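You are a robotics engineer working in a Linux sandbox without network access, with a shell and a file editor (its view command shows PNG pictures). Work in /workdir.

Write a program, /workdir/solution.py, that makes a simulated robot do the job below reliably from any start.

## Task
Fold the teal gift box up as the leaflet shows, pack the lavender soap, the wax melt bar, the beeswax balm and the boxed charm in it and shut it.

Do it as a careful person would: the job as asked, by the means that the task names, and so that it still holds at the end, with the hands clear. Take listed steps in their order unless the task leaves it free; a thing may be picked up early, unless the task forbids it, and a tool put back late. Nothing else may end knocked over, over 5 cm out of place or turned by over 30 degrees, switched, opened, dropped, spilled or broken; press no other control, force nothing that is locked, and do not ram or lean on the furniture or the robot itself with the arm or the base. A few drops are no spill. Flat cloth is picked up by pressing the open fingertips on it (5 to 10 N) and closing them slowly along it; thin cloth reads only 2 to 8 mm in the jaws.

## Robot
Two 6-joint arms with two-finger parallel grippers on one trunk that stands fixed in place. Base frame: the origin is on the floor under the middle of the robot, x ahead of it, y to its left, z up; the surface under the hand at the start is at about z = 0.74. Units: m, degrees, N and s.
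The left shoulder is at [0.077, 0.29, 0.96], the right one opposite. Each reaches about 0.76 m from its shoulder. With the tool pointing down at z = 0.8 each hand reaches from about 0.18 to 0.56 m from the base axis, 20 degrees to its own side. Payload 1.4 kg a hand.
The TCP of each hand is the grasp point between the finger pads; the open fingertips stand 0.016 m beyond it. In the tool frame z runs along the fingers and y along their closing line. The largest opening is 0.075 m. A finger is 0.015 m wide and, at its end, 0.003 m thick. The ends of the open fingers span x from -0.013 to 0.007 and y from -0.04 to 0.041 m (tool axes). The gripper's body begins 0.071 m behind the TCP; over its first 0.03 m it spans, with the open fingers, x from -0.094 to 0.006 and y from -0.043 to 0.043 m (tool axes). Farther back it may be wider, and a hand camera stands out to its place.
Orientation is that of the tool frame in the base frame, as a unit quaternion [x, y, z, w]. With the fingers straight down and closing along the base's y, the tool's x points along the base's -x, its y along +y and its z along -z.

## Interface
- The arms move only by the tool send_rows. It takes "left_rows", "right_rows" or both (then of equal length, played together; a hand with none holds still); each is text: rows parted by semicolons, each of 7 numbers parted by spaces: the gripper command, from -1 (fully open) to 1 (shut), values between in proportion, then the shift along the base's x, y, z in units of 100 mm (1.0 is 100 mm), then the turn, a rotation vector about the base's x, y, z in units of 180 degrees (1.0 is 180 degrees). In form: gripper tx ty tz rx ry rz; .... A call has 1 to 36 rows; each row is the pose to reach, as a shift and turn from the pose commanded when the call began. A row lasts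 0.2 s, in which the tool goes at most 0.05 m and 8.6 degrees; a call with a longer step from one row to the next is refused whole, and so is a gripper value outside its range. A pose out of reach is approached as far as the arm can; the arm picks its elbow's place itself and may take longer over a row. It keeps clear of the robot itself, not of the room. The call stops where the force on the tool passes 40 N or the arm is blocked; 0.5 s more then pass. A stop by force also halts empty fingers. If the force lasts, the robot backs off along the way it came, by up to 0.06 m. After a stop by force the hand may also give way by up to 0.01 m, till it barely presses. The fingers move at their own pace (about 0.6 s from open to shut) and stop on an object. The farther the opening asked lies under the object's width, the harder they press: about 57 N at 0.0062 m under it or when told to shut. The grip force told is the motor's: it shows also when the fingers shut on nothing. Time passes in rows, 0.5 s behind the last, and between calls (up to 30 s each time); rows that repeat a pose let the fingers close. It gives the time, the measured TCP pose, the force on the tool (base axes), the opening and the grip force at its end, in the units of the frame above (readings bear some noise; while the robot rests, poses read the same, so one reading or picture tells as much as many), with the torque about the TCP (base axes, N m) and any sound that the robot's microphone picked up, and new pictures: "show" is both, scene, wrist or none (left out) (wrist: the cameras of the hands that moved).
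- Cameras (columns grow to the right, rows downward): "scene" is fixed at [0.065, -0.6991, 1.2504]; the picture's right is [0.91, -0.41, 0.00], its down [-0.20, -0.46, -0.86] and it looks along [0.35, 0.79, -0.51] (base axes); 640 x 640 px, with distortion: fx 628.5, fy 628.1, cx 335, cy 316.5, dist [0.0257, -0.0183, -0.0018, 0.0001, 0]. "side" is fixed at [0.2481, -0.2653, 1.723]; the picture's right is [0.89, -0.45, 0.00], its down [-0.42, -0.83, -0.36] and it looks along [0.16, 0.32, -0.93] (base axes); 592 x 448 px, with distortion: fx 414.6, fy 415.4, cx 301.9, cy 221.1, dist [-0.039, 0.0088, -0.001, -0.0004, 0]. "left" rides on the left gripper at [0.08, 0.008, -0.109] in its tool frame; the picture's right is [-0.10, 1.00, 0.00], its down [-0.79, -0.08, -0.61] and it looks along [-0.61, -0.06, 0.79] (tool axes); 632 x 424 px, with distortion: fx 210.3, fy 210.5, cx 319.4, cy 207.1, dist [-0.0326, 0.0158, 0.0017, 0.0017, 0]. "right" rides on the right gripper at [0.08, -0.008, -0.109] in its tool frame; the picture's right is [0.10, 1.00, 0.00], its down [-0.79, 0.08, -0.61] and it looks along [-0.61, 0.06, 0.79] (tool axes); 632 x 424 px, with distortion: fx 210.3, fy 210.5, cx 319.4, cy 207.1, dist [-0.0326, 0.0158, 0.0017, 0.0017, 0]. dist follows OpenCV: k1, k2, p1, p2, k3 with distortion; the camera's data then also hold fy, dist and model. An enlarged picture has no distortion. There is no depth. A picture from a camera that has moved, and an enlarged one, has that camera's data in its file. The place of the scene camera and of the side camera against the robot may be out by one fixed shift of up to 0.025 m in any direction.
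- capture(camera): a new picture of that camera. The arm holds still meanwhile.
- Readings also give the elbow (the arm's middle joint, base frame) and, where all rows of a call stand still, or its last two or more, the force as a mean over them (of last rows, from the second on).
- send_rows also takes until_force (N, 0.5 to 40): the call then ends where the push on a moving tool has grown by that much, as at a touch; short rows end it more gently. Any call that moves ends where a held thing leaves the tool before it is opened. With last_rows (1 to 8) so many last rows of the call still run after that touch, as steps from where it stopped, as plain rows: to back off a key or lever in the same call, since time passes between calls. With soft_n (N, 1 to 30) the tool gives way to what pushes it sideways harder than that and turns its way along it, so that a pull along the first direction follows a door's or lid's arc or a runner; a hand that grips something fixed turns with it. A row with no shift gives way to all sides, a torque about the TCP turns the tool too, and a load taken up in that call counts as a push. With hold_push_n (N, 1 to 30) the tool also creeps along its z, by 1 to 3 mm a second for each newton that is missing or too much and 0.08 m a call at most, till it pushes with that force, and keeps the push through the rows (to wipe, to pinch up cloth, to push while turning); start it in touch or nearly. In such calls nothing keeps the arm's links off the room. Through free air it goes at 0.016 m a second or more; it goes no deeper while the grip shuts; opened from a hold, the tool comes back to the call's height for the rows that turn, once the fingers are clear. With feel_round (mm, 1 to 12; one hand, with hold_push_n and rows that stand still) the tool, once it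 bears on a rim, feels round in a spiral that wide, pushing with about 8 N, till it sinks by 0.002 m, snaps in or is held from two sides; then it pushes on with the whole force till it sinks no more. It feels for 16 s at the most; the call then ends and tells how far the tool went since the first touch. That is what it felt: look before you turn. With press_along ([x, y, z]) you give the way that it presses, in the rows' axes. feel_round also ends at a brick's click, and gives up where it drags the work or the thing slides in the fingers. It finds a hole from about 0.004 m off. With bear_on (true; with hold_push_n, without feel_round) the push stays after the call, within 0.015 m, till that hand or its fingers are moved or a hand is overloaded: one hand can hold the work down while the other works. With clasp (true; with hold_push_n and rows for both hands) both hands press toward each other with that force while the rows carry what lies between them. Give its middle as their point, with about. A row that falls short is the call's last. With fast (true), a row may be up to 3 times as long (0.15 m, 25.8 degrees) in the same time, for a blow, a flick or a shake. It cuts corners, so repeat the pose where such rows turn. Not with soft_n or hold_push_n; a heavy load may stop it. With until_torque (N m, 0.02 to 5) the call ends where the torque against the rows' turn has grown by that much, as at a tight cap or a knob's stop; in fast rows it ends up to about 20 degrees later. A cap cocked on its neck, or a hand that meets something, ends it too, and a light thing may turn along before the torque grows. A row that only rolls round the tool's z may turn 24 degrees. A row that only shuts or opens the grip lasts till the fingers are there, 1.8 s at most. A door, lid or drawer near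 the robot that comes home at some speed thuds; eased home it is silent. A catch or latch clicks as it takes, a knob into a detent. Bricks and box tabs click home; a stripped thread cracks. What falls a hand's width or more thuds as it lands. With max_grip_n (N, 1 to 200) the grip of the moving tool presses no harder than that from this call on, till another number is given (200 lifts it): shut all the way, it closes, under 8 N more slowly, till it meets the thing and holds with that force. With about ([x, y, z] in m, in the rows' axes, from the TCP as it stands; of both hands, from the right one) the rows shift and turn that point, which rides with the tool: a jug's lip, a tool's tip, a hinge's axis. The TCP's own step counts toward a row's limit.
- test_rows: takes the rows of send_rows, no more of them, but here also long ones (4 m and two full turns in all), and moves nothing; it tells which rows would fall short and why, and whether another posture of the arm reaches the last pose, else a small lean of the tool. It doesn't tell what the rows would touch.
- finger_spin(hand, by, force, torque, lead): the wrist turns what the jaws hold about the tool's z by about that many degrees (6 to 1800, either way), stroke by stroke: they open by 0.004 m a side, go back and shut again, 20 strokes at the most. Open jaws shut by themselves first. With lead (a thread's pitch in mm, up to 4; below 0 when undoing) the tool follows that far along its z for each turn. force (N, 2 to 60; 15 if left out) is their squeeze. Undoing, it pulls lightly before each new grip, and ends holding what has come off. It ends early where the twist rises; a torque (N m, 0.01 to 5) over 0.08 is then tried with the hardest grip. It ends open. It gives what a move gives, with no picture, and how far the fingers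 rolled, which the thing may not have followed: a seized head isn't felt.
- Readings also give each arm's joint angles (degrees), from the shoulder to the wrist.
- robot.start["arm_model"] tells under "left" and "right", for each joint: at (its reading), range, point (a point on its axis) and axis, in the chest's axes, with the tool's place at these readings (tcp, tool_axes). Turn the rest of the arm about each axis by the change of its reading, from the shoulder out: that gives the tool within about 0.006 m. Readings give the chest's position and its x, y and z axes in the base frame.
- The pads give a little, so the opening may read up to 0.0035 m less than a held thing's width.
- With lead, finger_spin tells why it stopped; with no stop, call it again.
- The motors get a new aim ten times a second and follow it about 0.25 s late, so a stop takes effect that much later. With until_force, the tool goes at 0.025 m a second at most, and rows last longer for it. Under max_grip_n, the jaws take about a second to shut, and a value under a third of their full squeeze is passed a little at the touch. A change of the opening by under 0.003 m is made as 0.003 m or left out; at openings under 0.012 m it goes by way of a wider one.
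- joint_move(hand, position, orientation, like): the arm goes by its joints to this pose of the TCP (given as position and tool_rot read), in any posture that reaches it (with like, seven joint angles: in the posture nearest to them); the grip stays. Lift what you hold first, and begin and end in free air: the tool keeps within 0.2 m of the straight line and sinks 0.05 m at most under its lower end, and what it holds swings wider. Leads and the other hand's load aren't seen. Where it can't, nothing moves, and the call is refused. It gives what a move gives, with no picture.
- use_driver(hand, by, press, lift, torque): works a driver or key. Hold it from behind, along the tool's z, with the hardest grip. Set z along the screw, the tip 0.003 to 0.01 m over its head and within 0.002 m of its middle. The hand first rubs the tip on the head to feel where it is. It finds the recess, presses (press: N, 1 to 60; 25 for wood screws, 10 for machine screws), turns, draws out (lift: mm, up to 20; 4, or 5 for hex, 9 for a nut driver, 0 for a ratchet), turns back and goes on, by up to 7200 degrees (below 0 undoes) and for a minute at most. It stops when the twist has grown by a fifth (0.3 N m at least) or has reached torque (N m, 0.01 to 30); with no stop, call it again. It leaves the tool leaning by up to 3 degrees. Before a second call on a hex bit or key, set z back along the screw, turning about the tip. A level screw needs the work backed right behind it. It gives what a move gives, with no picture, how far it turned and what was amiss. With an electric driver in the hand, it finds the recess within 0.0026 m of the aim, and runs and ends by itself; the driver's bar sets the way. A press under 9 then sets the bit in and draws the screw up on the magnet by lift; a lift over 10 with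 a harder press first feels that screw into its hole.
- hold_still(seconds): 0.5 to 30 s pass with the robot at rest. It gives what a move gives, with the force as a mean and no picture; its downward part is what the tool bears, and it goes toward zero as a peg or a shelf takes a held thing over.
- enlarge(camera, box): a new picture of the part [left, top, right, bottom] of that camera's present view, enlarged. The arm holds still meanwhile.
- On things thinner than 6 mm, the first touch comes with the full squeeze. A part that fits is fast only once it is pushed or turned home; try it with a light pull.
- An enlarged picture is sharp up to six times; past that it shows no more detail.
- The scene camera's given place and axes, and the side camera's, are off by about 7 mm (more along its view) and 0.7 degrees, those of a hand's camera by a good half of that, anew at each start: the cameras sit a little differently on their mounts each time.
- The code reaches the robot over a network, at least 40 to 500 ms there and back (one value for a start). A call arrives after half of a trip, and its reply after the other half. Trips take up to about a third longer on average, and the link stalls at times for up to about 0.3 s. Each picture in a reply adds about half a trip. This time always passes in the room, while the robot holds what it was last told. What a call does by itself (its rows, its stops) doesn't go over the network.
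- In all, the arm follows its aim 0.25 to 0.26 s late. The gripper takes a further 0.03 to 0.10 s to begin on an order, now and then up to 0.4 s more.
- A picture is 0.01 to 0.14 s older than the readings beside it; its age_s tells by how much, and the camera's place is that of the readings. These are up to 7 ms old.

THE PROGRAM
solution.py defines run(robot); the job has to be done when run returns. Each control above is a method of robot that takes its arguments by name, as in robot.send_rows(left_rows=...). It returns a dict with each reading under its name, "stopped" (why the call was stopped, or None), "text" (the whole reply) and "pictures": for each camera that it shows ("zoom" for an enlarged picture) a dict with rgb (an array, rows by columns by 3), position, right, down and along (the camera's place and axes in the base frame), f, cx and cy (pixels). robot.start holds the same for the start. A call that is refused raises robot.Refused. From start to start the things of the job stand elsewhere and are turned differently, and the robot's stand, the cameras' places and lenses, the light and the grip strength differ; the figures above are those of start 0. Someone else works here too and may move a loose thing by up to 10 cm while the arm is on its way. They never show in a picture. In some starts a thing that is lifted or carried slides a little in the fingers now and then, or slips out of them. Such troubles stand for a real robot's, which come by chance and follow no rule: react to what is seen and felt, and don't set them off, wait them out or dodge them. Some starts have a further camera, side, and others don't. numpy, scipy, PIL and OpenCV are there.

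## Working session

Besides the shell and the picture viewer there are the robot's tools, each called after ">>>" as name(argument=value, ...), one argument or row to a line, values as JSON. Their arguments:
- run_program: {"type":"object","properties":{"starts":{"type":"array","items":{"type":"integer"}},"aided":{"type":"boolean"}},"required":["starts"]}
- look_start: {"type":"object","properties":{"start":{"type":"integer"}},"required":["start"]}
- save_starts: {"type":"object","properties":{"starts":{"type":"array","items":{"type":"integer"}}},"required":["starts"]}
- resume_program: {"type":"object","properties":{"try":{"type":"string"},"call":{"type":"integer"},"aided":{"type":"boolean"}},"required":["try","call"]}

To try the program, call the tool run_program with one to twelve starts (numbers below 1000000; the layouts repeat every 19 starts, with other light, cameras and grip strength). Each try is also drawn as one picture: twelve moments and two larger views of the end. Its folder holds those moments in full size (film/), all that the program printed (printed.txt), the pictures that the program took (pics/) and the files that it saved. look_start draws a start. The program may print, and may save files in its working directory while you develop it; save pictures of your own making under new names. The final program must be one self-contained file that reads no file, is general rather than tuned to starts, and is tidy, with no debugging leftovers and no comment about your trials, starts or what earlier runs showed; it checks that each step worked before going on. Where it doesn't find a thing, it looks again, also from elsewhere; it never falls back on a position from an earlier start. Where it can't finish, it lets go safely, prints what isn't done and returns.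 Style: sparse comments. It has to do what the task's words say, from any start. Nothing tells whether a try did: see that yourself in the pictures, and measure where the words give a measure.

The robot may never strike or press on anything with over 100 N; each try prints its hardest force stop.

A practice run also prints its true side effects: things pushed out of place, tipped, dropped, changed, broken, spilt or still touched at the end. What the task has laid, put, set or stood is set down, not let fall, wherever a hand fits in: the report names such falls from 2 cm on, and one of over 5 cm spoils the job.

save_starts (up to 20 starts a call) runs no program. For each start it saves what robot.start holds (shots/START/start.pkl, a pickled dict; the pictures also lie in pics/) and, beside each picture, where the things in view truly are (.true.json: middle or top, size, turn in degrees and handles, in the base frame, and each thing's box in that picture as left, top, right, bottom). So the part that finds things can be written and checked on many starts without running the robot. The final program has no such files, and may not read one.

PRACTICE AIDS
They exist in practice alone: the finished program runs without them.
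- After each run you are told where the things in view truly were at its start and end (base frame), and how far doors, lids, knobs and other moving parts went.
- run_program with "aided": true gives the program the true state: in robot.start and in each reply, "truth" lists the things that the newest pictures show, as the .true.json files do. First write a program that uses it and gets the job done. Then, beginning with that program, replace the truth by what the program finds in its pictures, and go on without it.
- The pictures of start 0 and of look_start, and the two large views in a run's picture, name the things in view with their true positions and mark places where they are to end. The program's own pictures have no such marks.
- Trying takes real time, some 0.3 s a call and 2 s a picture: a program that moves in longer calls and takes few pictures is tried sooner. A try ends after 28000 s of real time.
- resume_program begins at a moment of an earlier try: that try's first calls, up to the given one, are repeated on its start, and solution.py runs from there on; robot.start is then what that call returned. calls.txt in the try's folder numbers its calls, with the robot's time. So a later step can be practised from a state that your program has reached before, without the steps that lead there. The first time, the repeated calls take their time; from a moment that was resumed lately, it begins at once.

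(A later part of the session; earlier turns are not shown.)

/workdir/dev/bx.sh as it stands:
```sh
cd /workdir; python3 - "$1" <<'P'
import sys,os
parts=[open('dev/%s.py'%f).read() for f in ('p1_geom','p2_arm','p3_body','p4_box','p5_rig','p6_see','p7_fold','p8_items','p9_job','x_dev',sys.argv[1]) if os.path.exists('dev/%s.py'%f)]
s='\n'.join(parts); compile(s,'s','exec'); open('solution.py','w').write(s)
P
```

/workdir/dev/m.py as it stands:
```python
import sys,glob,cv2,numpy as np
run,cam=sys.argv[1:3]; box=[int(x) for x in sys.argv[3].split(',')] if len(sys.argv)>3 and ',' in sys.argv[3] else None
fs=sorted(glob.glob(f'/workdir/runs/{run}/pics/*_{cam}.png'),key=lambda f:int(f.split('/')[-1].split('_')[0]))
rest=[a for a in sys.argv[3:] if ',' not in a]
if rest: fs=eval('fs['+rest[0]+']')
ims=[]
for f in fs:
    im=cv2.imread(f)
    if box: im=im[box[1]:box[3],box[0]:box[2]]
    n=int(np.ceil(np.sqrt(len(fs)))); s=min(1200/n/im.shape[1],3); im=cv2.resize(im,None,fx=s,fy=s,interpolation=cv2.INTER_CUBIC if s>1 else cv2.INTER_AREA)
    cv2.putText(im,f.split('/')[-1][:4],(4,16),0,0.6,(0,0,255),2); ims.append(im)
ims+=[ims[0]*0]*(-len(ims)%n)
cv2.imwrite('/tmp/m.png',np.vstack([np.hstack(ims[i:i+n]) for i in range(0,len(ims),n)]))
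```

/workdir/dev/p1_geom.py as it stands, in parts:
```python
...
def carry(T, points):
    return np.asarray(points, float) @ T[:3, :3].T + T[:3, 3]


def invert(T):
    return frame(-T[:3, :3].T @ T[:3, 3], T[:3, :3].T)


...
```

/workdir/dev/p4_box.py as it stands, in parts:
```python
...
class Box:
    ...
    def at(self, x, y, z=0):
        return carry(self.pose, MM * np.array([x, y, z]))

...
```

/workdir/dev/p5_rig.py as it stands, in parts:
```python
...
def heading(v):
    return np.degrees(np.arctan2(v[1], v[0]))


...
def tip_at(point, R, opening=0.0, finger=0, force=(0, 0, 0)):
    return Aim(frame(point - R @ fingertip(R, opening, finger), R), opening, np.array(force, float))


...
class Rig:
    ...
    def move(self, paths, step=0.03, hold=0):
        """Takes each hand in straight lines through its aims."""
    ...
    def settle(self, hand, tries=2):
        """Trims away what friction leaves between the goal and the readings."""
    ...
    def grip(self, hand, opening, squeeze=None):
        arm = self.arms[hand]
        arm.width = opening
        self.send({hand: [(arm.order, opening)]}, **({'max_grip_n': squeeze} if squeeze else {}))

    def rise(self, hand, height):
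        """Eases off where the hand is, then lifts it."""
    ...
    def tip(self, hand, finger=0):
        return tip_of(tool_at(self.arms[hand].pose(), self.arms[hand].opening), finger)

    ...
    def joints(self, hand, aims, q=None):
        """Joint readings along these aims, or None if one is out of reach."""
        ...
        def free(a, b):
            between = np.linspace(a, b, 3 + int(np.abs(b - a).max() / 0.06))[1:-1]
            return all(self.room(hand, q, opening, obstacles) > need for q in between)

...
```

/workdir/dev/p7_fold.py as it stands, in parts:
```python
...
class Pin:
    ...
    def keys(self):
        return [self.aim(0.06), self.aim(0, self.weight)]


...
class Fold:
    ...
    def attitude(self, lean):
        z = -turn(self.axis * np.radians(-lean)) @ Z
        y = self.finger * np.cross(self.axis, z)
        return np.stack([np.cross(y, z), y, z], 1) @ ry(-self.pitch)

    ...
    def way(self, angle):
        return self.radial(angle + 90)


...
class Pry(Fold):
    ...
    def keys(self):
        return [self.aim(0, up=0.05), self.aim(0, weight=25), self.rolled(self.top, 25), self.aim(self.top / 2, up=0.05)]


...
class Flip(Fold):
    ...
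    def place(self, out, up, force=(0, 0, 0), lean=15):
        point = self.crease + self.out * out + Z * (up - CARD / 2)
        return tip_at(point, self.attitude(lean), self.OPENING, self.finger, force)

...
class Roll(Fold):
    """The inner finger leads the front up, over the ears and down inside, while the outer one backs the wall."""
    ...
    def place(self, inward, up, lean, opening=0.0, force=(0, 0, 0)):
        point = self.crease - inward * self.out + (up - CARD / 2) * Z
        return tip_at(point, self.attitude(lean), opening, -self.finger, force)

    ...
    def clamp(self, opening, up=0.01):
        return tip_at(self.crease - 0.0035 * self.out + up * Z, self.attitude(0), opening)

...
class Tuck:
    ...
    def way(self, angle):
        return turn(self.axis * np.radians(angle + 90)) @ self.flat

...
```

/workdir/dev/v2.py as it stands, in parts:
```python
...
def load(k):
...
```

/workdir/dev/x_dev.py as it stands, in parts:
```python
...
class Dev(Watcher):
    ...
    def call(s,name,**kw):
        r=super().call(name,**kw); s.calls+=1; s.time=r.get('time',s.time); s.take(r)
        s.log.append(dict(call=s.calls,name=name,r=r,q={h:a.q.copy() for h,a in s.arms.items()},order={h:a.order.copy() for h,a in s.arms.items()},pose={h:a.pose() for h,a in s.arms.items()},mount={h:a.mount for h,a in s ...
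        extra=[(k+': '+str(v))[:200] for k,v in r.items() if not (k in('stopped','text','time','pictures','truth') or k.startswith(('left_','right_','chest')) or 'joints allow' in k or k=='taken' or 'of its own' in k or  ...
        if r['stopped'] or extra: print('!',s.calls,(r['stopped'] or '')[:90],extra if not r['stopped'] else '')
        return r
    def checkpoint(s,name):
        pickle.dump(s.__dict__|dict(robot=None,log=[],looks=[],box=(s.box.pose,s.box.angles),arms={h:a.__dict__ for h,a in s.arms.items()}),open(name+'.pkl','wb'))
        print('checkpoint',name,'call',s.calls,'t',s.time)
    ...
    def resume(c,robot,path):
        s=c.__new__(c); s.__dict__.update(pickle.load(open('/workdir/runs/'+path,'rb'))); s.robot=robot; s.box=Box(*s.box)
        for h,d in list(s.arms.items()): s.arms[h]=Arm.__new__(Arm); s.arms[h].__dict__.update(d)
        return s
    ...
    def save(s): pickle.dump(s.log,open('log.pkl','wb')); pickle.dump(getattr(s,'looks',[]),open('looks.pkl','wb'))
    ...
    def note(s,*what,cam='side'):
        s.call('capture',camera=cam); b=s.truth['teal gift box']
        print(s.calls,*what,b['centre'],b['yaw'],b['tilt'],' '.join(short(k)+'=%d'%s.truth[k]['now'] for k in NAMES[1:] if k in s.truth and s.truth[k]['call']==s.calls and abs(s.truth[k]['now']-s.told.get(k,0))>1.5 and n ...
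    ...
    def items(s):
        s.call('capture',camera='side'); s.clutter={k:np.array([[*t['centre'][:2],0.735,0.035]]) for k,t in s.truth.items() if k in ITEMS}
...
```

```bash
cd /workdir; python3 - <<'P'
import pickle
L=pickle.load(open('runs/052_start6/log.pkl','rb'))
for l in L:
    t=l['r']['text']
    if 'click' in t or 'sound' in t or 'hear' in t: print(l['call'],t[:600]); print(list(l['r'].keys()))
print(L[-2]['r']['text'])
P
cat runs/052_start6/calls.txt | tail -30 | cut -c1-200; python3 dev/m.py 052_start6 scene 200,200,500,450
```

```text
time: 592.9
left_position: [0.3977, 0.0763, 0.8246]
left_tool_rot: [-0.004, 0.999, 0.022, 0.044]
left_wrist_force: [-0.4, 0.8, -1.4]
left_moment: [-0.03, 0.0, 0.03]
left_opening: 0.0297
left_grasp_force: 0.0
left_joint angles: [32.2, 41.3, 0.0, 83.4, 52.4, 94.8, 32.6]
left_elbow: [0.225, 0.1961, 1.158]
right_position: [0.3858, -0.0448, 0.7532]
right_tool_rot: [0.057, 0.982, 0.18, -0.032]
right_wrist_force: [-1.6, -1.0, 25.7]
right_moment: [0.11, -0.18, 0.02]
right_opening: 0.0
right_grasp_force: 18.3
right_joint angles: [27.0, 48.1, 0.0, 94.5, 29.9, 70.3, 35.0]
right_elbow: [0.253, -0.202, 1.1359]
left joints allow a turn about the tool's z of: [150.0, -80.0]
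chest position: [-0.0003, -0.0001, 0.96]
chest axes: [[1.0, 0.0, 0.0004], [0.0, 1.0, 0.0], [-0.0004, 0.0, 1.0]]
274 564.5 s send_rows
275 566.8 s send_rows
276 568.4 s send_rows
277 568.6 s capture
278 571.5 s send_rows
279 576.4 s send_rows
280 576.5 s capture
281 577.9 s send_rows
282 578.0 s capture
283 579.8 s send_rows
284 580.0 s capture
285 581.0 s send_rows
286 581.1 s capture
287 582.3 s send_rows
288 582.4 s capture
289 583.5 s send_rows
290 583.7 s capture
291 584.9 s send_rows
292 585.0 s capture
293 586.3 s send_rows
294 586.5 s capture
295 587.9 s send_rows
296 588.1 s capture
297 589.0 s send_rows
298 589.1 s capture
299 590.4 s send_rows
300 590.6 s capture
301 591.7 s send_rows
302 592.9 s send_rows
303 593.1 s capture
```

View /workdir/runs/052_start6/film.png

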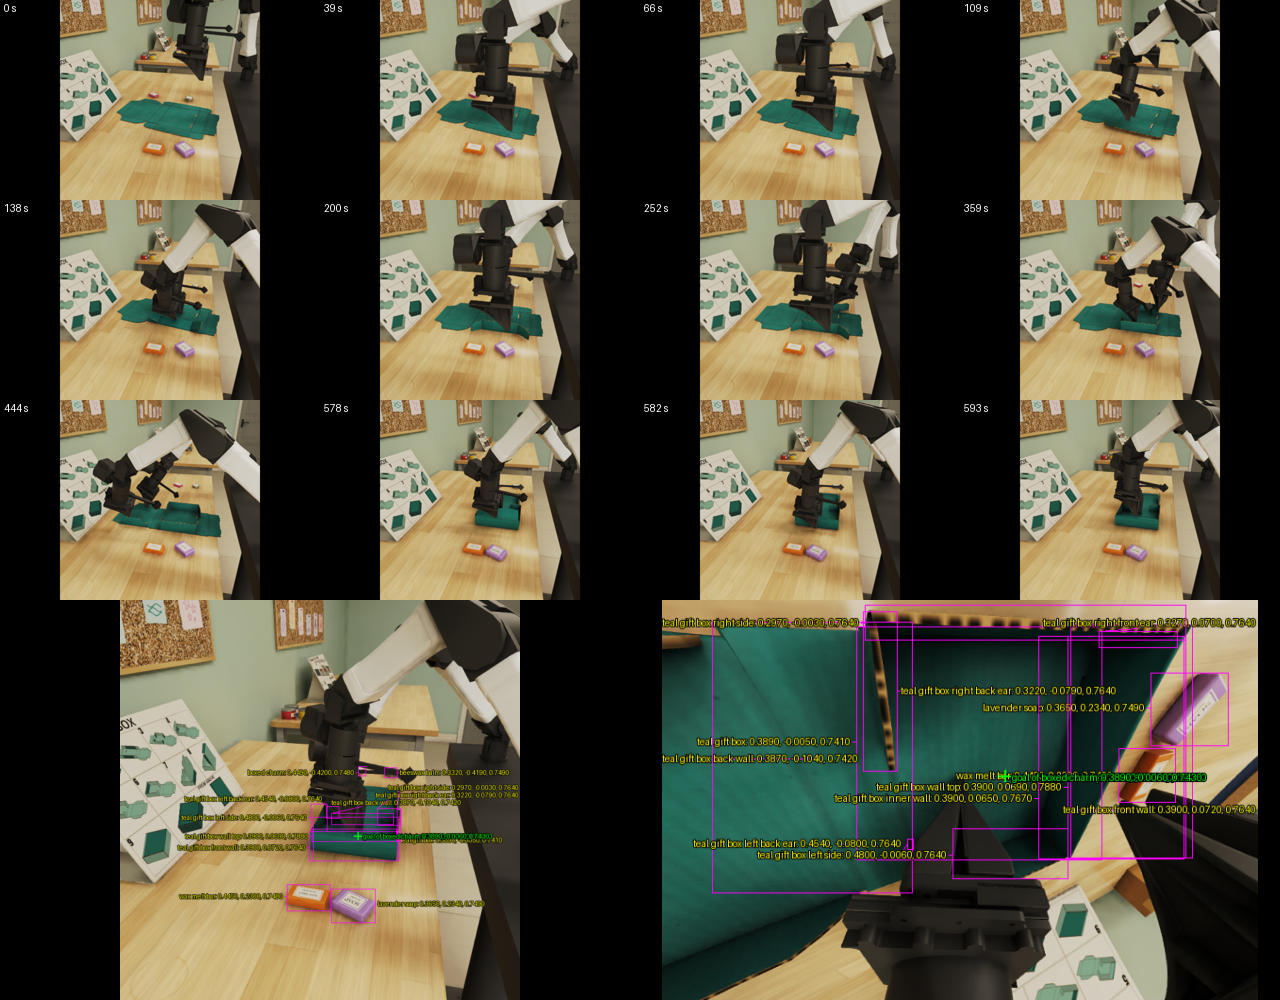

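```bash
cd /workdir/dev; cat > e14.py <<'P'
def run(robot):
    g=Dev.resume(robot,'052_start6/plunged.pkl')
    try:
        roll=Roll(g.box,'front wall',90,0,1,8); h='left'
        where = lambda: carry(invert(g.box.pose), g.tip(h, -roll.finger)) * 1000
        P=lambda: print('   ',{k:(t['centre'],t['now']) for k,t in g.truth.items() if k in('inner wall','wall top')})
        g.move({h:[roll.clamp(0.014,0.012)]},step=0.004)
        g.grip(h,0,35); g.note('sq',where(),g.arms[h].opening); P()
        g.grip(h,0.03); g.move({h:[roll.clamp(0.03,0.065)]}); g.note('free'); P()
        g.checkpoint('free')
        g.call('enlarge',camera='right',box=[350,50,550,330])
        g.grip(h,0,20)
        for w in (5,10,15,20,28):
            g.move({h:[roll.place(0.005,0.048,0,0,-w*Z)]},step=0.004,hold=2); g.note('press',w,where(),g.arms[h].force); P()
        g.rise(h,0.03); g.note('up'); P()
        g.call('enlarge',camera='right',box=[350,50,550,330])
    finally: g.save()
P
sh bx.sh e14
```

```text
(no output)
```

>>> resume_program(
  try="052_start6",
  call=292,
  aided=true,
)

```text
start 6: the program ran to its end; ended at 604 s after 21 calls; force stops 0; side effects: gw box is still touched; picture: runs/053_start6/film.png
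truly, at the start (base frame, m): teal gift box middle [0.386, -0.015, 0.741], turned -100.0 degrees; lavender soap middle [0.34, 0.211, 0.749], turned -44.0 degrees; teal gift box inside top [0.388, -0.015, 0.743], turned -100.0 degrees; wax melt bar middle [0.445, 0.23, 0.748], turned -3.0 degrees; beeswax balm middle [0.358, -0.214, 0.749], turned -13.0 degrees; boxed charm middle [0.567, -0.224, 0.748], turned -34.0 degrees; teal gift box right front ear middle [0.267, -0.11, 0.741], turned to -0.0 degrees (shut 90.0, open 0.0); teal gift box left front ear middle [0.305, 0.115, 0.741], turned to -0.0 degrees (shut 90.0, open 0.0); teal gift box right side middle [0.367, -0.127, 0.741], turned to 0.0 degrees (shut 90.0, open 0.0); teal gift box left side middle [0.406, 0.098, 0.741], turned to 0.0 degrees (shut 90.0, open 0.0); teal gift box front wall middle [0.288, 0.002, 0.741], turned to -0.0 degrees (shut 90.0, open 0.0); teal gift box wall top middle [0.263, 0.006, 0.741], turned to -0.0 degrees (shut 90.0, open 0.0); teal gift box inner wall middle [0.238, 0.011, 0.741], turned to -0.0 degrees (shut 90.0, open 0.0); teal gift box right back ear middle [0.464, -0.144, 0.741], turned to 0.0 degrees (shut 90.0, open 0.0); teal gift box left back ear middle [0.503, 0.081, 0.741], turned to 0.0 degrees (shut 90.0, open 0.0); teal gift box back wall middle [0.484, -0.032, 0.741], turned to -0.0 degrees (shut 90.0, open 0.0)
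truly, at the end (base frame, m): teal gift box middle [0.389, -0.005, 0.741], turned 179.0 degrees; lavender soap middle [0.365, 0.234, 0.749], turned -23.0 degrees; teal gift box inside top [0.389, -0.006, 0.743], turned 179.0 degrees; wax melt bar middle [0.445, 0.23, 0.748], turned -3.0 degrees; beeswax balm middle [0.332, -0.419, 0.749], turned -14.0 degrees; boxed charm middle [0.449, -0.42, 0.748], turned -34.0 degrees; teal gift box wall top middle [0.39, 0.069, 0.788], turned to 69.9 degrees (shut 90.0, open 0.0); teal gift box inner wall middle [0.39, 0.065, 0.767], turned to 107.5 degrees (shut 90.0, open 0.0); teal gift box front wall middle [0.39, 0.072, 0.764], turned to 89.7 degrees (shut 90.0, open 0.0); teal gift box back wall middle [0.387, -0.104, 0.742], turned to 0.0 degrees (shut 90.0, open 0.0); teal gift box right back ear middle [0.322, -0.078, 0.764], turned to 85.8 degrees (shut 90.0, open 0.0); teal gift box left back ear middle [0.454, -0.08, 0.764], turned to 86.6 degrees (shut 90.0, open 0.0); teal gift box right front ear middle [0.327, 0.07, 0.764], turned to 89.6 degrees (shut 90.0, open 0.0); teal gift box left front ear middle [0.453, 0.068, 0.764], turned to 89.6 degrees (shut 90.0, open 0.0); teal gift box right side middle [0.298, -0.003, 0.764], turned to 90.0 degrees (shut 90.0, open 0.0); teal gift box left side middle [0.481, -0.006, 0.764], turned to 90.0 degrees (shut 90.0, open 0.0)
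truly, parts that move: teal gift box right front ear turns from 90 (shut) to 0 (open) degrees: -0 at the start, -0 to 93.9 on the way, 89.6 at the end; teal gift box left front ear turns from 90 (shut) to 0 (open) degrees: -0 at the start, -0 to 91.4 on the way, 89.6 at the end; teal gift box right side turns from 90 (shut) to 0 (open) degrees: 0 at the start, 0 to 90 on the way, 90 at the end; teal gift box left side turns from 90 (shut) to 0 (open) degrees: 0 at the start, 0 to 90 on the way, 90 at the end; teal gift box front wall turns from 90 (shut) to 0 (open) degrees: -0 at the start, -0 to 90.7 on the way, 89.7 at the end; teal gift box wall top turns from 90 (shut) to 0 (open) degrees: -0 at the start, -0 to 97.5 on the way, 69.9 at the end; teal gift box inner wall turns from 90 (shut) to 0 (open) degrees: -0 at the start, -0 to 109.7 on the way, 107.5 at the end; teal gift box right back ear turns from 90 (shut) to 0 (open) degrees: 0 at the start, 0 to 85.8 on the way, 85.8 at the end
295 sq [-68.08  -0.59   5.2 ] 0.0092 [0.389, -0.005, 0.741] 179.0 0 fwl=90 wtp=70 iwl=109 lse=90 lfer=89 lber=86 rse=90 rfer=89 rber=85
    {'wall top': ([0.39, 0.069, 0.788], 70.4), 'inner wall': ([0.39, 0.066, 0.767], 109.7)}
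298 free [0.389, -0.005, 0.741] 179.0 0 
    {'wall top': ([0.39, 0.069, 0.788], 69.8), 'inner wall': ([0.39, 0.065, 0.767], 108.2)}
checkpoint free call 298 t 590.0
302 press 5 [-75.5   -4.79  49.4 ] [-0.9  0.9  8.9] [0.389, -0.005, 0.741] 179.0 0 iwl=108
    {'wall top': ([0.39, 0.069, 0.788], 69.8), 'inner wall': ([0.39, 0.065, 0.767], 108.0)}
304 press 10 [-75.52  -5.22  49.03] [-1.1  0.6 14.2] [0.389, -0.005, 0.741] 179.0 0 
    {'wall top': ([0.39, 0.069, 0.788], 69.8), 'inner wall': ([0.39, 0.065, 0.767], 107.9)}
306 press 15 [-75.86  -5.21  48.7 ] [-1.5  3.3 19.4] [0.389, -0.005, 0.741] 179.0 0 
    {'wall top': ([0.39, 0.069, 0.788], 69.9), 'inner wall': ([0.39, 0.065, 0.767], 107.9)}
308 press 20 [-75.89  -5.6   48.47] [-0.9  1.2 24.2] [0.389, -0.005, 0.741] 179.0 0 
    {'wall top': ([0.39, 0.069, 0.788], 69.9), 'inner wall': ([0.39, 0.065, 0.767], 107.8)}
310 press 28 [-78.18  -8.75  43.21] [-0.3  0.4 31. ] [0.389, -0.005, 0.741] 179.0 0 
    {'wall top': ([0.39, 0.069, 0.788], 69.9), 'inner wall': ([0.39, 0.065, 0.767], 107.7)}
312 up [0.389, -0.005, 0.741] 179.0 0 
    {'wall top': ([0.39, 0.069, 0.788], 69.9), 'inner wall': ([0.39, 0.065, 0.767], 107.5)}
```

```bash
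cd /workdir; ls runs/053_start6/pics | tail; python3 dev/m.py 053_start6 zoom; grep -i -n "click\|sound" -r runs/053_start6/calls.txt runs/053_start6/printed.txt | head; python3 - <<'P'
import pickle
L=pickle.load(open('/workdir/runs/053_start6/log.pkl','rb'))
keys=set()
for l in L: keys|=set(l['r'].keys())
print(keys)
t=[l for l in L if l['r'].get('truth')][-1]['r']['truth']
for x in t: print(x)
P
```

```text
353_side.json
353_side.png
355_side.json
355_side.png
357_side.json
357_side.png
359_side.json
359_side.png
360_zoom.json
360_zoom.png
{'right_tool_rot', 'pictures', 'truth', 'left_elbow', 'left_tool_rot', 'right_moment', 'chest axes', 'left_mean force', 'left_grasp_force', 'text', 'time', 'right_wrist_force', '1.48 times; it has an f, cx and cy of its own', 'left_moment', 'right_grasp_force', 'right_position', 'right_mean force', 'left_joint angles', 'right_opening', 'taken', 'right_joint angles', 'left_position', "left joints allow a turn about the tool's z of", 'left_wrist_force', 'stopped', 'chest position', 'right_elbow', 'left_opening'}
{'name': 'teal gift box', 'centre': [0.389, -0.005, 0.741], 'size': [0.183, 0.153, 0.003], 'yaw': 179.0, 'tilt': 0, 'foot_top_z': [0.74, 0.743]}
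{'name': 'lavender soap', 'centre': [0.365, 0.234, 0.749], 'size': [0.064, 0.044, 0.018], 'yaw': -23.0, 'tilt': 0, 'foot_top_z': [0.74, 0.758]}
{'name': 'teal gift box inside', 'top': [0.389, -0.006, 0.743], 'size': [0.156, 0.116], 'yaw': 179.0}
{'name': 'wax melt bar', 'centre': [0.445, 0.23, 0.748], 'size': [0.07, 0.036, 0.017], 'yaw': -3.0, 'tilt': 0, 'foot_top_z': [0.74, 0.757]}
{'name': 'beeswax balm', 'centre': [0.332, -0.419, 0.749], 'size': [0.047, 0.047, 0.018], 'yaw': -14.0, 'tilt': 0, 'foot_top_z': [0.74, 0.758]}
{'name': 'boxed charm', 'centre': [0.449, -0.42, 0.748], 'size': [0.054, 0.036, 0.016], 'yaw': -34.0, 'tilt': 0, 'foot_top_z': [0.74, 0.756]}
{'name': 'teal gift box wall top', 'centre': [0.39, 0.069, 0.788], 'moves': 'turns', 'axis': [1.0, -0.02, 0.0], 'pivot': [0.39, 0.072, 0.787], 'now': 69.9, 'shut_open': [90.0, 0.0]}
{'name': 'teal gift box inner wall', 'centre': [0.39, 0.065, 0.767], 'handles': [[0.39, 0.064, 0.753]], 'moves': 'turns', 'axis': [1.0, -0.02, 0.0], 'pivot': [0.39, 0.066, 0.789], 'now': 107.5, 'shut_open': [90.0, 0.0]}
{'name': 'teal gift box front wall', 'centre': [0.39, 0.072, 0.764], 'moves': 'turns', 'axis': [1.0, -0.02, 0.0], 'pivot': [0.39, 0.072, 0.741], 'now': 89.7, 'shut_open': [90.0, 0.0]}
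{'name': 'teal gift box back wall', 'centre': [0.387, -0.104, 0.742], 'moves': 'turns', 'axis': [-1.0, 0.02, 0.0], 'pivot': [0.388, -0.081, 0.741], 'now': 0.0, 'shut_open': [90.0, 0.0]}
{'name': 'teal gift box right back ear', 'centre': [0.322, -0.078, 0.764], 'handles': [[0.341, -0.08, 0.76]], 'moves': 'turns', 'axis': [0.0, 0.0, 1.0], 'pivot': [0.296, -0.076, 0.765], 'now': 85.8, 'shut_open': [90.0, 0.0]}
{'name': 'teal gift box left back ear', 'centre': [0.454, -0.08, 0.764], 'handles': [[0.435, -0.081, 0.755]], 'moves': 'turns', 'axis': [0.0, 0.0, -1.0], 'pivot': [0.479, -0.079, 0.765], 'now': 86.6, 'shut_open': [90.0, 0.0]}
{'name': 'teal gift box right front ear', 'centre': [0.327, 0.07, 0.764], 'handles': [[0.35, 0.07, 0.76]], 'moves': 'turns', 'axis': [0.0, 0.0, -1.0], 'pivot': [0.299, 0.07, 0.765], 'now': 89.6, 'shut_open': [90.0, 0.0]}
{'name': 'teal gift box left front ear', 'centre': [0.453, 0.068, 0.764], 'handles': [[0.431, 0.068, 0.755]], 'moves': 'turns', 'axis': [0.0, 0.0, 1.0], 'pivot': [0.482, 0.067, 0.765], 'now': 89.6, 'shut_open': [90.0, 0.0]}
{'name': 'teal gift box right side', 'centre': [0.298, -0.003, 0.764], 'moves': 'turns', 'axis': [0.02, 1.0, 0.0], 'pivot': [0.298, -0.003, 0.741], 'now': 90.0, 'shut_open': [90.0, 0.0]}
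{'name': 'teal gift box left side', 'centre': [0.481, -0.006, 0.764], 'moves': 'turns', 'axis': [-0.02, -1.0, 0.0], 'pivot': [0.481, -0.006, 0.741], 'now': 90.0, 'shut_open': [90.0, 0.0]}
```

View /tmp/m.png

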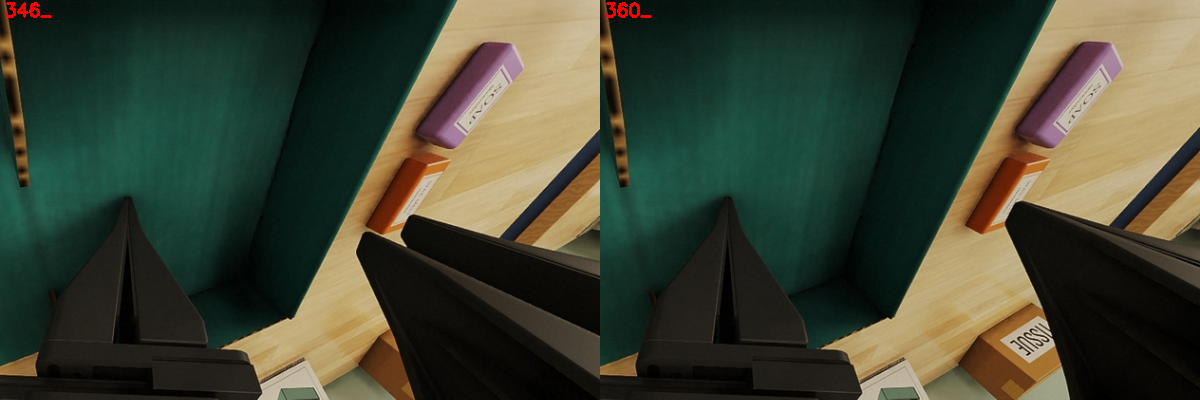

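```bash
cd /workdir/dev; cat > e14.py <<'P'
def run(robot):
    g=Dev.resume(robot,'053_start6/free.pkl')
    try:
        roll=Roll(g.box,'front wall',90,0,1,8); h='left'
        where = lambda f=-1: carry(invert(g.box.pose), g.tip(h, f)) * 1000
        P=lambda: print('   ',{k:(t['centre'],t['now']) for k,t in g.truth.items() if k in('inner wall','wall top','front wall')})
        g.move({h:[roll.clamp(0.03,0.02)]},step=0.01)
        for s in (35,57):
            g.grip(h,0,s); g.call('hold_still',seconds=1); g.note('sq',where(),g.arms[h].opening); P()
        g.grip(h,0,20)
        for w in (10,20,28):
            g.move({h:[roll.clamp(0.0,0.02)._replace(force=-w*Z)]},hold=2); g.note('drag',w,where(),g.arms[h].force); P()
        g.arms[h].width=0.03; g.rise(h,0.065); g.note('free'); P()
        g.grip(h,0,20)
        R=attitude(heading(g.box.way(-X)))
        A=lambda up,w:tip_at(g.box.at(-69.5,0,up),R,0,0,-w*Z)
        if not g.joints(h,[A(60,0)]): R=attitude(heading(g.box.way(X)))
        g.move({h:[A(70,0),A(56,0)]},step=0.01); g.settle(h,3); print(where(0))
        for w in (3,10,20,28):
            g.move({h:[A(49,w)]},step=0.004,hold=2); g.note('press',w,where(0),g.arms[h].force); P()
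        g.rise(h,0.03); g.note('up'); P()
    finally: g.save()
P
sh bx.sh e14
```

```text
(no output)
```

>>> resume_program(
  try="053_start6",
  call=298,
  aided=true,
)

```text
start 6: the program ran to its end; ended at 628 s after 31 calls; force stops 0; side effects: gw box is still touched; picture: runs/054_start6/film.png
truly, at the start (base frame, m): teal gift box middle [0.386, -0.015, 0.741], turned -100.0 degrees; lavender soap middle [0.34, 0.211, 0.749], turned -44.0 degrees; teal gift box inside top [0.388, -0.015, 0.743], turned -100.0 degrees; wax melt bar middle [0.445, 0.23, 0.748], turned -3.0 degrees; beeswax balm middle [0.358, -0.214, 0.749], turned -13.0 degrees; boxed charm middle [0.567, -0.224, 0.748], turned -34.0 degrees; teal gift box right front ear middle [0.267, -0.11, 0.741], turned to -0.0 degrees (shut 90.0, open 0.0); teal gift box left front ear middle [0.305, 0.115, 0.741], turned to -0.0 degrees (shut 90.0, open 0.0); teal gift box right side middle [0.367, -0.127, 0.741], turned to 0.0 degrees (shut 90.0, open 0.0); teal gift box left side middle [0.406, 0.098, 0.741], turned to 0.0 degrees (shut 90.0, open 0.0); teal gift box front wall middle [0.288, 0.002, 0.741], turned to -0.0 degrees (shut 90.0, open 0.0); teal gift box wall top middle [0.263, 0.006, 0.741], turned to -0.0 degrees (shut 90.0, open 0.0); teal gift box inner wall middle [0.238, 0.011, 0.741], turned to -0.0 degrees (shut 90.0, open 0.0); teal gift box right back ear middle [0.464, -0.144, 0.741], turned to 0.0 degrees (shut 90.0, open 0.0); teal gift box left back ear middle [0.503, 0.081, 0.741], turned to 0.0 degrees (shut 90.0, open 0.0); teal gift box back wall middle [0.484, -0.032, 0.741], turned to -0.0 degrees (shut 90.0, open 0.0)
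truly, at the end (base frame, m): teal gift box middle [0.389, -0.004, 0.741], turned 179.0 degrees; lavender soap middle [0.365, 0.234, 0.749], turned -23.0 degrees; teal gift box inside top [0.389, -0.006, 0.743], turned 179.0 degrees; wax melt bar middle [0.445, 0.23, 0.748], turned -3.0 degrees; beeswax balm middle [0.332, -0.419, 0.749], turned -14.0 degrees; boxed charm middle [0.449, -0.42, 0.748], turned -34.0 degrees; teal gift box inner wall middle [0.39, 0.077, 0.789], turned to 65.2 degrees (shut 90.0, open 0.0); teal gift box wall top middle [0.391, 0.099, 0.78], turned to 49.1 degrees (shut 90.0, open 0.0); teal gift box back wall middle [0.388, -0.104, 0.742], turned to 0.0 degrees (shut 90.0, open 0.0); teal gift box front wall middle [0.391, 0.086, 0.759], turned to 51.7 degrees (shut 90.0, open 0.0); teal gift box right back ear middle [0.322, -0.078, 0.764], turned to 85.8 degrees (shut 90.0, open 0.0); teal gift box left back ear middle [0.454, -0.08, 0.764], turned to 86.5 degrees (shut 90.0, open 0.0); teal gift box right front ear middle [0.328, 0.071, 0.764], turned to 87.8 degrees (shut 90.0, open 0.0); teal gift box left front ear middle [0.453, 0.069, 0.764], turned to 87.8 degrees (shut 90.0, open 0.0); teal gift box right side middle [0.298, -0.003, 0.764], turned to 90.6 degrees (shut 90.0, open 0.0); teal gift box left side middle [0.48, -0.006, 0.764], turned to 90.6 degrees (shut 90.0, open 0.0)
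truly, parts that move: teal gift box right front ear turns from 90 (shut) to 0 (open) degrees: -0 at the start, -0 to 89.9 on the way, 87.8 at the end; teal gift box left front ear turns from 90 (shut) to 0 (open) degrees: -0 at the start, -0 to 87.8 on the way, 87.8 at the end; teal gift box right side turns from 90 (shut) to 0 (open) degrees: 0 at the start, 0 to 90.6 on the way, 90.6 at the end; teal gift box left side turns from 90 (shut) to 0 (open) degrees: 0 at the start, 0 to 90.6 on the way, 90.6 at the end; teal gift box front wall turns from 90 (shut) to 0 (open) degrees: -0 at the start, -0 to 90 on the way, 51.7 at the end; teal gift box wall top turns from 90 (shut) to 0 (open) degrees: -0 at the start, -0 to 97 on the way, 49.1 at the end; teal gift box inner wall turns from 90 (shut) to 0 (open) degrees: -0 at the start, -0 to 110.3 on the way, 65.2 at the end; teal gift box right back ear turns from 90 (shut) to 0 (open) degrees: 0 at the start, 0 to 85.8 on the way, 85.8 at the end
302 sq [-69.35  -0.21  20.94] 0.0086 [0.389, -0.005, 0.741] 179.0 0 fwl=90 wtp=69 iwl=110 lse=90 lber=86 rse=90 rfer=89 rber=85
    {'front wall': ([0.39, 0.072, 0.764], 90.0), 'wall top': ([0.39, 0.069, 0.788], 69.8), 'inner wall': ([0.39, 0.066, 0.767], 110.3)}
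305 sq [-69.35  -0.21  20.94] 0.0086 [0.389, -0.005, 0.741] 179.0 0 
    {'front wall': ([0.39, 0.072, 0.764], 90.0), 'wall top': ([0.39, 0.069, 0.788], 69.8), 'inner wall': ([0.39, 0.066, 0.767], 110.3)}
308 drag 10 [-69.42  -0.78  20.53] [-1.5  0.9 12.4] [0.389, -0.005, 0.741] 179.0 0 
    {'front wall': ([0.39, 0.072, 0.764], 90.0), 'wall top': ([0.39, 0.069, 0.788], 69.8), 'inner wall': ([0.39, 0.066, 0.767], 110.3)}
310 drag 20 [-70.08  -0.82  20.24] [-1.2  0.6 23.3] [0.389, -0.004, 0.741] 179.0 0 
    {'front wall': ([0.39, 0.072, 0.764], 90.0), 'wall top': ([0.39, 0.069, 0.788], 69.8), 'inner wall': ([0.39, 0.066, 0.767], 110.2)}
312 drag 28 [-72.4   -4.66  15.13] [-2.2 -0.2 29.9] [0.389, -0.004, 0.741] 179.0 0 
    {'front wall': ([0.39, 0.072, 0.764], 90.0), 'wall top': ([0.39, 0.069, 0.788], 69.9), 'inner wall': ([0.39, 0.066, 0.767], 110.1)}
314 free [0.389, -0.004, 0.741] 179.0 0 iwl=108
    {'front wall': ([0.39, 0.072, 0.764], 89.7), 'wall top': ([0.39, 0.069, 0.788], 69.8), 'inner wall': ([0.39, 0.065, 0.767], 108.2)}
[-69.72  -0.06  55.2 ]
321 press 3 [-69.7   -1.37  49.64] [ 0.8 -0.3  5.9] [0.389, -0.004, 0.741] 179.0 0 fwl=51 wtp=55 iwl=67 rfer=87
    {'front wall': ([0.391, 0.086, 0.759], 51.3), 'wall top': ([0.391, 0.099, 0.78], 55.9), 'inner wall': ([0.39, 0.076, 0.785], 67.0)}
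323 press 10 [-69.41  -2.05  48.96] [-0.9  0.5 11.8] [0.389, -0.004, 0.741] 179.0 0 
    {'front wall': ([0.391, 0.086, 0.759], 51.3), 'wall top': ([0.391, 0.099, 0.78], 55.8), 'inner wall': ([0.39, 0.076, 0.785], 67.1)}
325 press 20 [-69.27  -2.4   47.87] [-0.3 -0.1 22.6] [0.389, -0.004, 0.741] 179.0 0 wtp=50 iwl=72
    {'front wall': ([0.391, 0.086, 0.759], 52.5), 'wall top': ([0.391, 0.099, 0.781], 50.5), 'inner wall': ([0.39, 0.076, 0.785], 72.8)}
327 press 28 [-70.21  -5.04  44.8 ] [-1.2  0.8 29.7] [0.389, -0.004, 0.741] 179.0 0 fwl=53 wtp=47 iwl=75 rfer=89
    {'front wall': ([0.391, 0.086, 0.76], 53.4), 'wall top': ([0.391, 0.098, 0.781], 47.8), 'inner wall': ([0.39, 0.076, 0.786], 75.6)}
329 up [0.389, -0.004, 0.741] 179.0 0 fwl=51 iwl=65 rfer=87
    {'front wall': ([0.391, 0.086, 0.759], 51.7), 'wall top': ([0.391, 0.099, 0.78], 49.1), 'inner wall': ([0.39, 0.077, 0.789], 65.2)}
```

```bash
cd /workdir; python3 - <<'P'
import pickle,numpy as np,json,glob
for run in ('052_start6','053_start6','054_start6'):
  L=pickle.load(open(f'runs/{run}/log.pkl','rb'))
  for l in L:
    t={x['name'].replace('teal gift box ',''):x for x in l['r'].get('truth',[])} if l['r'].get('pictures') else {}
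    if all(k in t for k in('front wall','wall top','inner wall')):
        a,b,c=[t[k]['now'] for k in('front wall','wall top','inner wall')]
        d=lambda a:np.array([-np.cos(np.radians(a)),np.sin(np.radians(a))])
        p=np.array([-76.5,1.4])+45.1*d(a)+6.9*d(a+b); s=a+b+c
        if s>230:
            n=1.4*abs(d(s)[0]); 
            print(run[:3],l['call'],l['r']['time'] if 'time' in l['r'] else '',a,b,c,round(s,1),p.round(2),'L on base %.2f on table %.2f'%((p[1]-2.8-n)/-d(s)[1],(p[1]-n)/-d(s)[1]),'tipX %.1f'%(p[0]+46*d(s)[0]))
# flat geometry
import collections
acc=collections.defaultdict(list)
for k in range(19):
  for f in glob.glob(f'shots/{k}/pics/*.true.json')+glob.glob(f'shots/{k}/*.true.json'):
    j=json.load(open(f)); j=j if isinstance(j,list) else j.get('things',j)
    T={x['name']:x for x in j}
    if 'teal gift box' not in T: continue
    b=T['teal gift box']; u=np.array([np.cos(np.radians(b['yaw']+90)),np.sin(np.radians(b['yaw']+90))])
    for n,x in T.items():
        for key in ('centre','pivot','handles'):
            if key in x and 'box ' in n: acc[n,key].append(((np.ravel(x[key])[:2]-b['centre'][:2])@u*1000))
for k,v in acc.items(): print(k,np.mean(v).round(2),len(v))
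P
```

```text
052 288  88.3 97.5 49.9 235.7 [-70.97  45.78] L on base 51.08 on table 54.47 tipX -45.1
052 290  88.3 97.0 52.7 238.0 [-70.97  45.84] L on base 49.88 on table 53.18 tipX -46.6
052 292  88.3 97.0 52.1 237.4 [-70.97  45.84] L on base 50.20 on table 53.52 tipX -46.2
052 294  88.6 96.8 61.1 246.5 [-70.73  45.84] L on base 46.32 on table 49.37 tipX -52.4
052 296  88.6 92.2 68.0 248.8 [-70.7   46.39] L on base 46.21 on table 49.21 tipX -54.1
052 298  88.5 83.2 81.7 253.4 [-70.85  47.48] L on base 46.21 on table 49.13 tipX -57.7
052 300  90.0 70.7 109.5 270.2 [-69.99  48.78] L on base 45.98 on table 48.78 tipX -70.1
052 303  89.7 69.8 108.2 267.7 [-70.27  48.92] L on base 46.10 on table 48.90 tipX -68.4
053 295  90.0 70.4 109.7 270.1 [-70.    48.81] L on base 46.01 on table 48.81 tipX -70.1
053 298  89.7 69.8 108.2 267.7 [-70.27  48.92] L on base 46.10 on table 48.90 tipX -68.4
053 299  89.7 69.8 108.2 267.7 [-70.27  48.92] L on base 46.10 on table 48.90 tipX -68.4
053 302  89.7 69.8 108.0 267.5 [-70.27  48.92] L on base 46.10 on table 48.90 tipX -68.3
053 304  89.7 69.8 107.9 267.4 [-70.27  48.92] L on base 46.10 on table 48.90 tipX -68.2
053 306  89.7 69.9 107.9 267.5 [-70.27  48.9 ] L on base 46.09 on table 48.89 tipX -68.3
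053 308  89.7 69.9 107.8 267.4 [-70.27  48.9 ] L on base 46.09 on table 48.89 tipX -68.2
053 310  89.7 69.9 107.7 267.3 [-70.27  48.9 ] L on base 46.09 on table 48.89 tipX -68.1
053 312  89.7 69.9 107.5 267.1 [-70.27  48.9 ] L on base 46.09 on table 48.90 tipX -67.9
053 313  89.7 69.9 107.5 267.1 [-70.27  48.9 ] L on base 46.09 on table 48.90 tipX -67.9
054 302  90.0 69.8 110.3 270.1 [-70.02  48.88] L on base 46.08 on table 48.88 tipX -70.1
054 305  90.0 69.8 110.3 270.1 [-70.02  48.88] L on base 46.08 on table 48.88 tipX -70.1
054 308  90.0 69.8 110.3 270.1 [-70.02  48.88] L on base 46.08 on table 48.88 tipX -70.1
054 310  90.0 69.8 110.2 270.0 [-70.02  48.88] L on base 46.08 on table 48.88 tipX -70.0
054 312  90.0 69.9 110.1 270.0 [-70.02  48.87] L on base 46.07 on table 48.87 tipX -70.0
054 314  89.7 69.8 108.2 267.7 [-70.27  48.92] L on base 46.10 on table 48.90 tipX -68.4
('teal gift box right front ear', 'centre') -101.47 68
('teal gift box right front ear', 'pivot') -72.98 68
('teal gift box right front ear', 'handles') -123.84 68
('teal gift box right side', 'centre') 0.28 76
('teal gift box right side', 'pivot') 0.12 76
('teal gift box front wall', 'centre') -99.37 60
('teal gift box front wall', 'pivot') -76.51 60
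('teal gift box wall top', 'centre') -125.18 56
('teal gift box wall top', 'pivot') -121.57 56
('teal gift box inner wall', 'centre') -150.81 52
('teal gift box inner wall', 'pivot') -128.48 52
('teal gift box inner wall', 'handles') -164.83 52
('teal gift box left side', 'centre') -0.15 72
('teal gift box left side', 'pivot') -0.05 72
('teal gift box left back ear', 'centre') 98.51 56
('teal gift box left back ear', 'pivot') 73.07 56
('teal gift box left back ear', 'handles') 117.52 56
('teal gift box right back ear', 'centre') 99.01 64
('teal gift box right back ear', 'pivot') 73.51 64
('teal gift box right back ear', 'handles') 118.17 64
('teal gift box back wall', 'centre') 99.3 76
('teal gift box back wall', 'pivot') 76.6 76
('teal gift box left front ear', 'centre') -101.98 52
('teal gift box left front ear', 'pivot') -73.31 52
('teal gift box left front ear', 'handles') -124.15 52
('teal gift box right lid wing', 'centre') 196.47 44
('teal gift box right lid wing', 'pivot') 193.62 44
('teal gift box right lid wing', 'handles') 206.66 44
('teal gift box left lid wing', 'centre') 195.78 32
('teal gift box left lid wing', 'pivot') 193.15 32
('teal gift box left lid wing', 'handles') 206.09 32
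('teal gift box lid', 'centre') 193.25 24
('teal gift box lid', 'pivot') 121.54 24
('teal gift box lid flap', 'centre') 282.76 24
('teal gift box lid flap', 'pivot') 264.48 24
('teal gift box lid flap', 'handles') 293.75 24
```

```bash
cd /workdir/dev; cat >> x_dev.py <<'P'
def front_state(g,*what):
    g.call('capture',camera='side'); a,b,c=[g.truth[k]['now'] for k in('front wall','wall top','inner wall')]
    d=lambda a:np.array([-np.cos(np.radians(a)),np.sin(np.radians(a))]); p=np.array([-76.5,1.4])+45.1*d(a)+6.9*d(a+b)+46.1*d(a+b+c)
    print(g.calls,*what,a,b,c,'tab',p,'open %.1f'%(g.arms['left'].opening*1000),g.arms['left'].force)
P
cat > e14.py <<'P'
def run(robot):
    g=Dev.resume(robot,'053_start6/free.pkl')
    try:
        roll=Roll(g.box,'front wall',90,0,1,8); h='left'
        g.move({h:[roll.clamp(0.03,0.012)]},step=0.01)
        for s in (30,10,6,4,3,2,1):
            g.grip(h,0,s); g.call('hold_still',seconds=1.5); front_state(g,'sq',s)
        for lean in (6,12,-6,-12):
            g.grip(h,0,20)
            g.move({h:[tip_at(roll.crease - 0.0035 * roll.out + 0.012 * Z, roll.attitude(lean), 0)]},hold=3); front_state(g,'lean',lean)
            g.grip(h,0,6); g.call('hold_still',seconds=1.5); front_state(g,'   6N')
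    finally: g.save()
P
sh bx.sh e14
```

```text
(no output)
```

>>> resume_program(
  try="053_start6",
  call=298,
  aided=true,
)

```text
start 6: the program ran to its end; ended at 641 s after 46 calls; force stops 0; side effects: gw box is still touched; gw box front is still touched; gw box inner is still touched; picture: runs/055_start6/film.png
truly, at the start (base frame, m): teal gift box middle [0.386, -0.015, 0.741], turned -100.0 degrees; lavender soap middle [0.34, 0.211, 0.749], turned -44.0 degrees; teal gift box inside top [0.388, -0.015, 0.743], turned -100.0 degrees; wax melt bar middle [0.445, 0.23, 0.748], turned -3.0 degrees; beeswax balm middle [0.358, -0.214, 0.749], turned -13.0 degrees; boxed charm middle [0.567, -0.224, 0.748], turned -34.0 degrees; teal gift box right front ear middle [0.267, -0.11, 0.741], turned to -0.0 degrees (shut 90.0, open 0.0); teal gift box left front ear middle [0.305, 0.115, 0.741], turned to -0.0 degrees (shut 90.0, open 0.0); teal gift box right side middle [0.367, -0.127, 0.741], turned to 0.0 degrees (shut 90.0, open 0.0); teal gift box left side middle [0.406, 0.098, 0.741], turned to 0.0 degrees (shut 90.0, open 0.0); teal gift box front wall middle [0.288, 0.002, 0.741], turned to -0.0 degrees (shut 90.0, open 0.0); teal gift box wall top middle [0.263, 0.006, 0.741], turned to -0.0 degrees (shut 90.0, open 0.0); teal gift box inner wall middle [0.238, 0.011, 0.741], turned to -0.0 degrees (shut 90.0, open 0.0); teal gift box right back ear middle [0.464, -0.144, 0.741], turned to 0.0 degrees (shut 90.0, open 0.0); teal gift box left back ear middle [0.503, 0.081, 0.741], turned to 0.0 degrees (shut 90.0, open 0.0); teal gift box back wall middle [0.484, -0.032, 0.741], turned to -0.0 degrees (shut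 90.0, open 0.0)
truly, at the end (base frame, m): teal gift box middle [0.389, -0.004, 0.741], turned 179.0 degrees; lavender soap middle [0.365, 0.234, 0.749], turned -23.0 degrees; teal gift box inside top [0.389, -0.006, 0.743], turned 179.0 degrees; wax melt bar middle [0.445, 0.23, 0.748], turned -3.0 degrees; beeswax balm middle [0.332, -0.419, 0.749], turned -14.0 degrees; boxed charm middle [0.449, -0.42, 0.748], turned -34.0 degrees; teal gift box inner wall middle [0.391, 0.066, 0.765], turned to 101.1 degrees (shut 90.0, open 0.0); teal gift box front wall middle [0.391, 0.072, 0.764], turned to 90.5 degrees (shut 90.0, open 0.0); teal gift box wall top middle [0.391, 0.068, 0.787], turned to 79.4 degrees (shut 90.0, open 0.0); teal gift box right front ear middle [0.328, 0.07, 0.764], turned to 90.0 degrees (shut 90.0, open 0.0); teal gift box back wall middle [0.388, -0.104, 0.742], turned to 0.0 degrees (shut 90.0, open 0.0); teal gift box right back ear middle [0.322, -0.078, 0.764], turned to 85.8 degrees (shut 90.0, open 0.0); teal gift box left back ear middle [0.454, -0.08, 0.764], turned to 86.5 degrees (shut 90.0, open 0.0); teal gift box right side middle [0.298, -0.003, 0.764], turned to 90.1 degrees (shut 90.0, open 0.0); teal gift box left side middle [0.481, -0.006, 0.764], turned to 90.1 degrees (shut 90.0, open 0.0); teal gift box lid middle [0.386, -0.198, 0.742], turned to -0.0 degrees (shut 90.0, open 0.0)
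truly, parts that move: teal gift box right front ear turns from 90 (shut) to 0 (open) degrees: -0 at the start, -0 to 90 on the way, 90 at the end; teal gift box left front ear turns from 90 (shut) to 0 (open) degrees: -0 at the start, -0 to -0 on the way, -0 at the end; teal gift box right side turns from 90 (shut) to 0 (open) degrees: 0 at the start, 0 to 90.1 on the way, 90.1 at the end; teal gift box left side turns from 90 (shut) to 0 (open) degrees: 0 at the start, 0 to 90.1 on the way, 90.1 at the end; teal gift box front wall turns from 90 (shut) to 0 (open) degrees: -0 at the start, -0 to 90.6 on the way, 90.5 at the end; teal gift box wall top turns from 90 (shut) to 0 (open) degrees: -0 at the start, -0 to 79.4 on the way, 79.4 at the end; teal gift box inner wall turns from 90 (shut) to 0 (open) degrees: -0 at the start, -0 to 110.8 on the way, 101.1 at the end; teal gift box right back ear turns from 90 (shut) to 0 (open) degrees: 0 at the start, 0 to 85.8 on the way, 85.8 at the end
302 sq 30 90.0 70.5 109.6 tab [-70.08   2.7 ] open 8.6 [-0.7 -0.1  4.2]
305 sq 10 90.0 70.5 109.6 tab [-70.08   2.7 ] open 8.6 [-0.8 -0.2  3.4]
308 sq 6 90.0 70.5 109.6 tab [-70.08   2.7 ] open 8.6 [-0.7  0.   3.7]
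311 sq 4 90.0 70.5 109.6 tab [-70.08   2.7 ] open 8.6 [-0.2  0.1  3.8]
314 sq 3 90.0 70.5 109.6 tab [-70.08   2.7 ] open 8.6 [-0.2 -0.5  4.2]
317 sq 2 90.0 70.6 109.6 tab [-70.15   2.69] open 8.6 [-0.4 -0.2  4.7]
320 sq 1 90.0 70.6 109.6 tab [-70.15   2.69] open 8.6 [-1.   0.2  4.3]
323 lean 6 89.9 69.1 110.8 tab [-69.98   2.87] open 9.9 [ 4.  -5.5  0.2]
326    6N 89.9 69.1 109.7 tab [-69.09   2.88] open 10.6 [ 2.2 -3.9 -1.6]
329 lean 12 89.5 66.1 107.9 tab [-65.39   3.55] open 13.5 [ 3.6 -5.  -1.8]
332    6N 89.4 66.0 106.9 tab [-64.52   3.69] open 14.2 [ 0.8 -3.8 -1.4]
335 lean -6 90.5 70.3 109.8 tab [-70.07   2.67] open 9.9 [-2.9  4.4  0.1]
338    6N 90.5 71.3 108.8 tab [-70.03   2.56] open 10.6 [-3.1  3.2  0.8]
! 340  ['heard: click, click']
341 lean -12 90.6 79.4 101.1 tab [-70.12   1.6 ] open 13.2 [-4.9  7.  -0.5]
344    6N 90.5 79.4 101.1 tab [-70.12   1.62] open 13.9 [-2.8  5.7  1.1]
```

```bash
cd /workdir/dev; cat > e14.py <<'P'
def run(robot):
    g=Dev.resume(robot,'053_start6/free.pkl')
    try:
        roll=Roll(g.box,'front wall',90,0,1,8); h='left'
        A=lambda lean,o=0,w=0,up=0.012:tip_at(roll.crease - 0.0035 * roll.out + up * Z, roll.attitude(lean), o, 0, -w*Z)
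        g.move({h:[roll.clamp(0.03,0.012)]},step=0.01)
        g.grip(h,0,30)
        for lean in (-3,-6,-9,-12,-15):
            g.move({h:[A(lean,0,6)]},hold=2); front_state(g,'lean',lean)
        g.move({h:[A(0,0.03)]},hold=2); front_state(g,'open')
        g.call('hold_still',seconds=5); front_state(g,'wait')
        g.grip(h,0,10); front_state(g,'sq10')
        for lean in (6,12,18):
            g.move({h:[A(lean,0,6)]},hold=2); front_state(g,'lean',lean)
        g.grip(h,0,30)
        for lean in (6,12,18):
            g.move({h:[A(lean,0,6)]},hold=2); front_state(g,'lean',lean)
        g.move({h:[A(0,0.03)]},hold=2); front_state(g,'open')
        g.grip(h,0,10); front_state(g,'sq10')
        for lean in (-3,-6,-9,-12,-15):
            g.move({h:[A(lean,0,6)]},hold=2); front_state(g,'lean',lean)
    finally: g.save()
P
sh bx.sh e14
```

```text
(no output)
```

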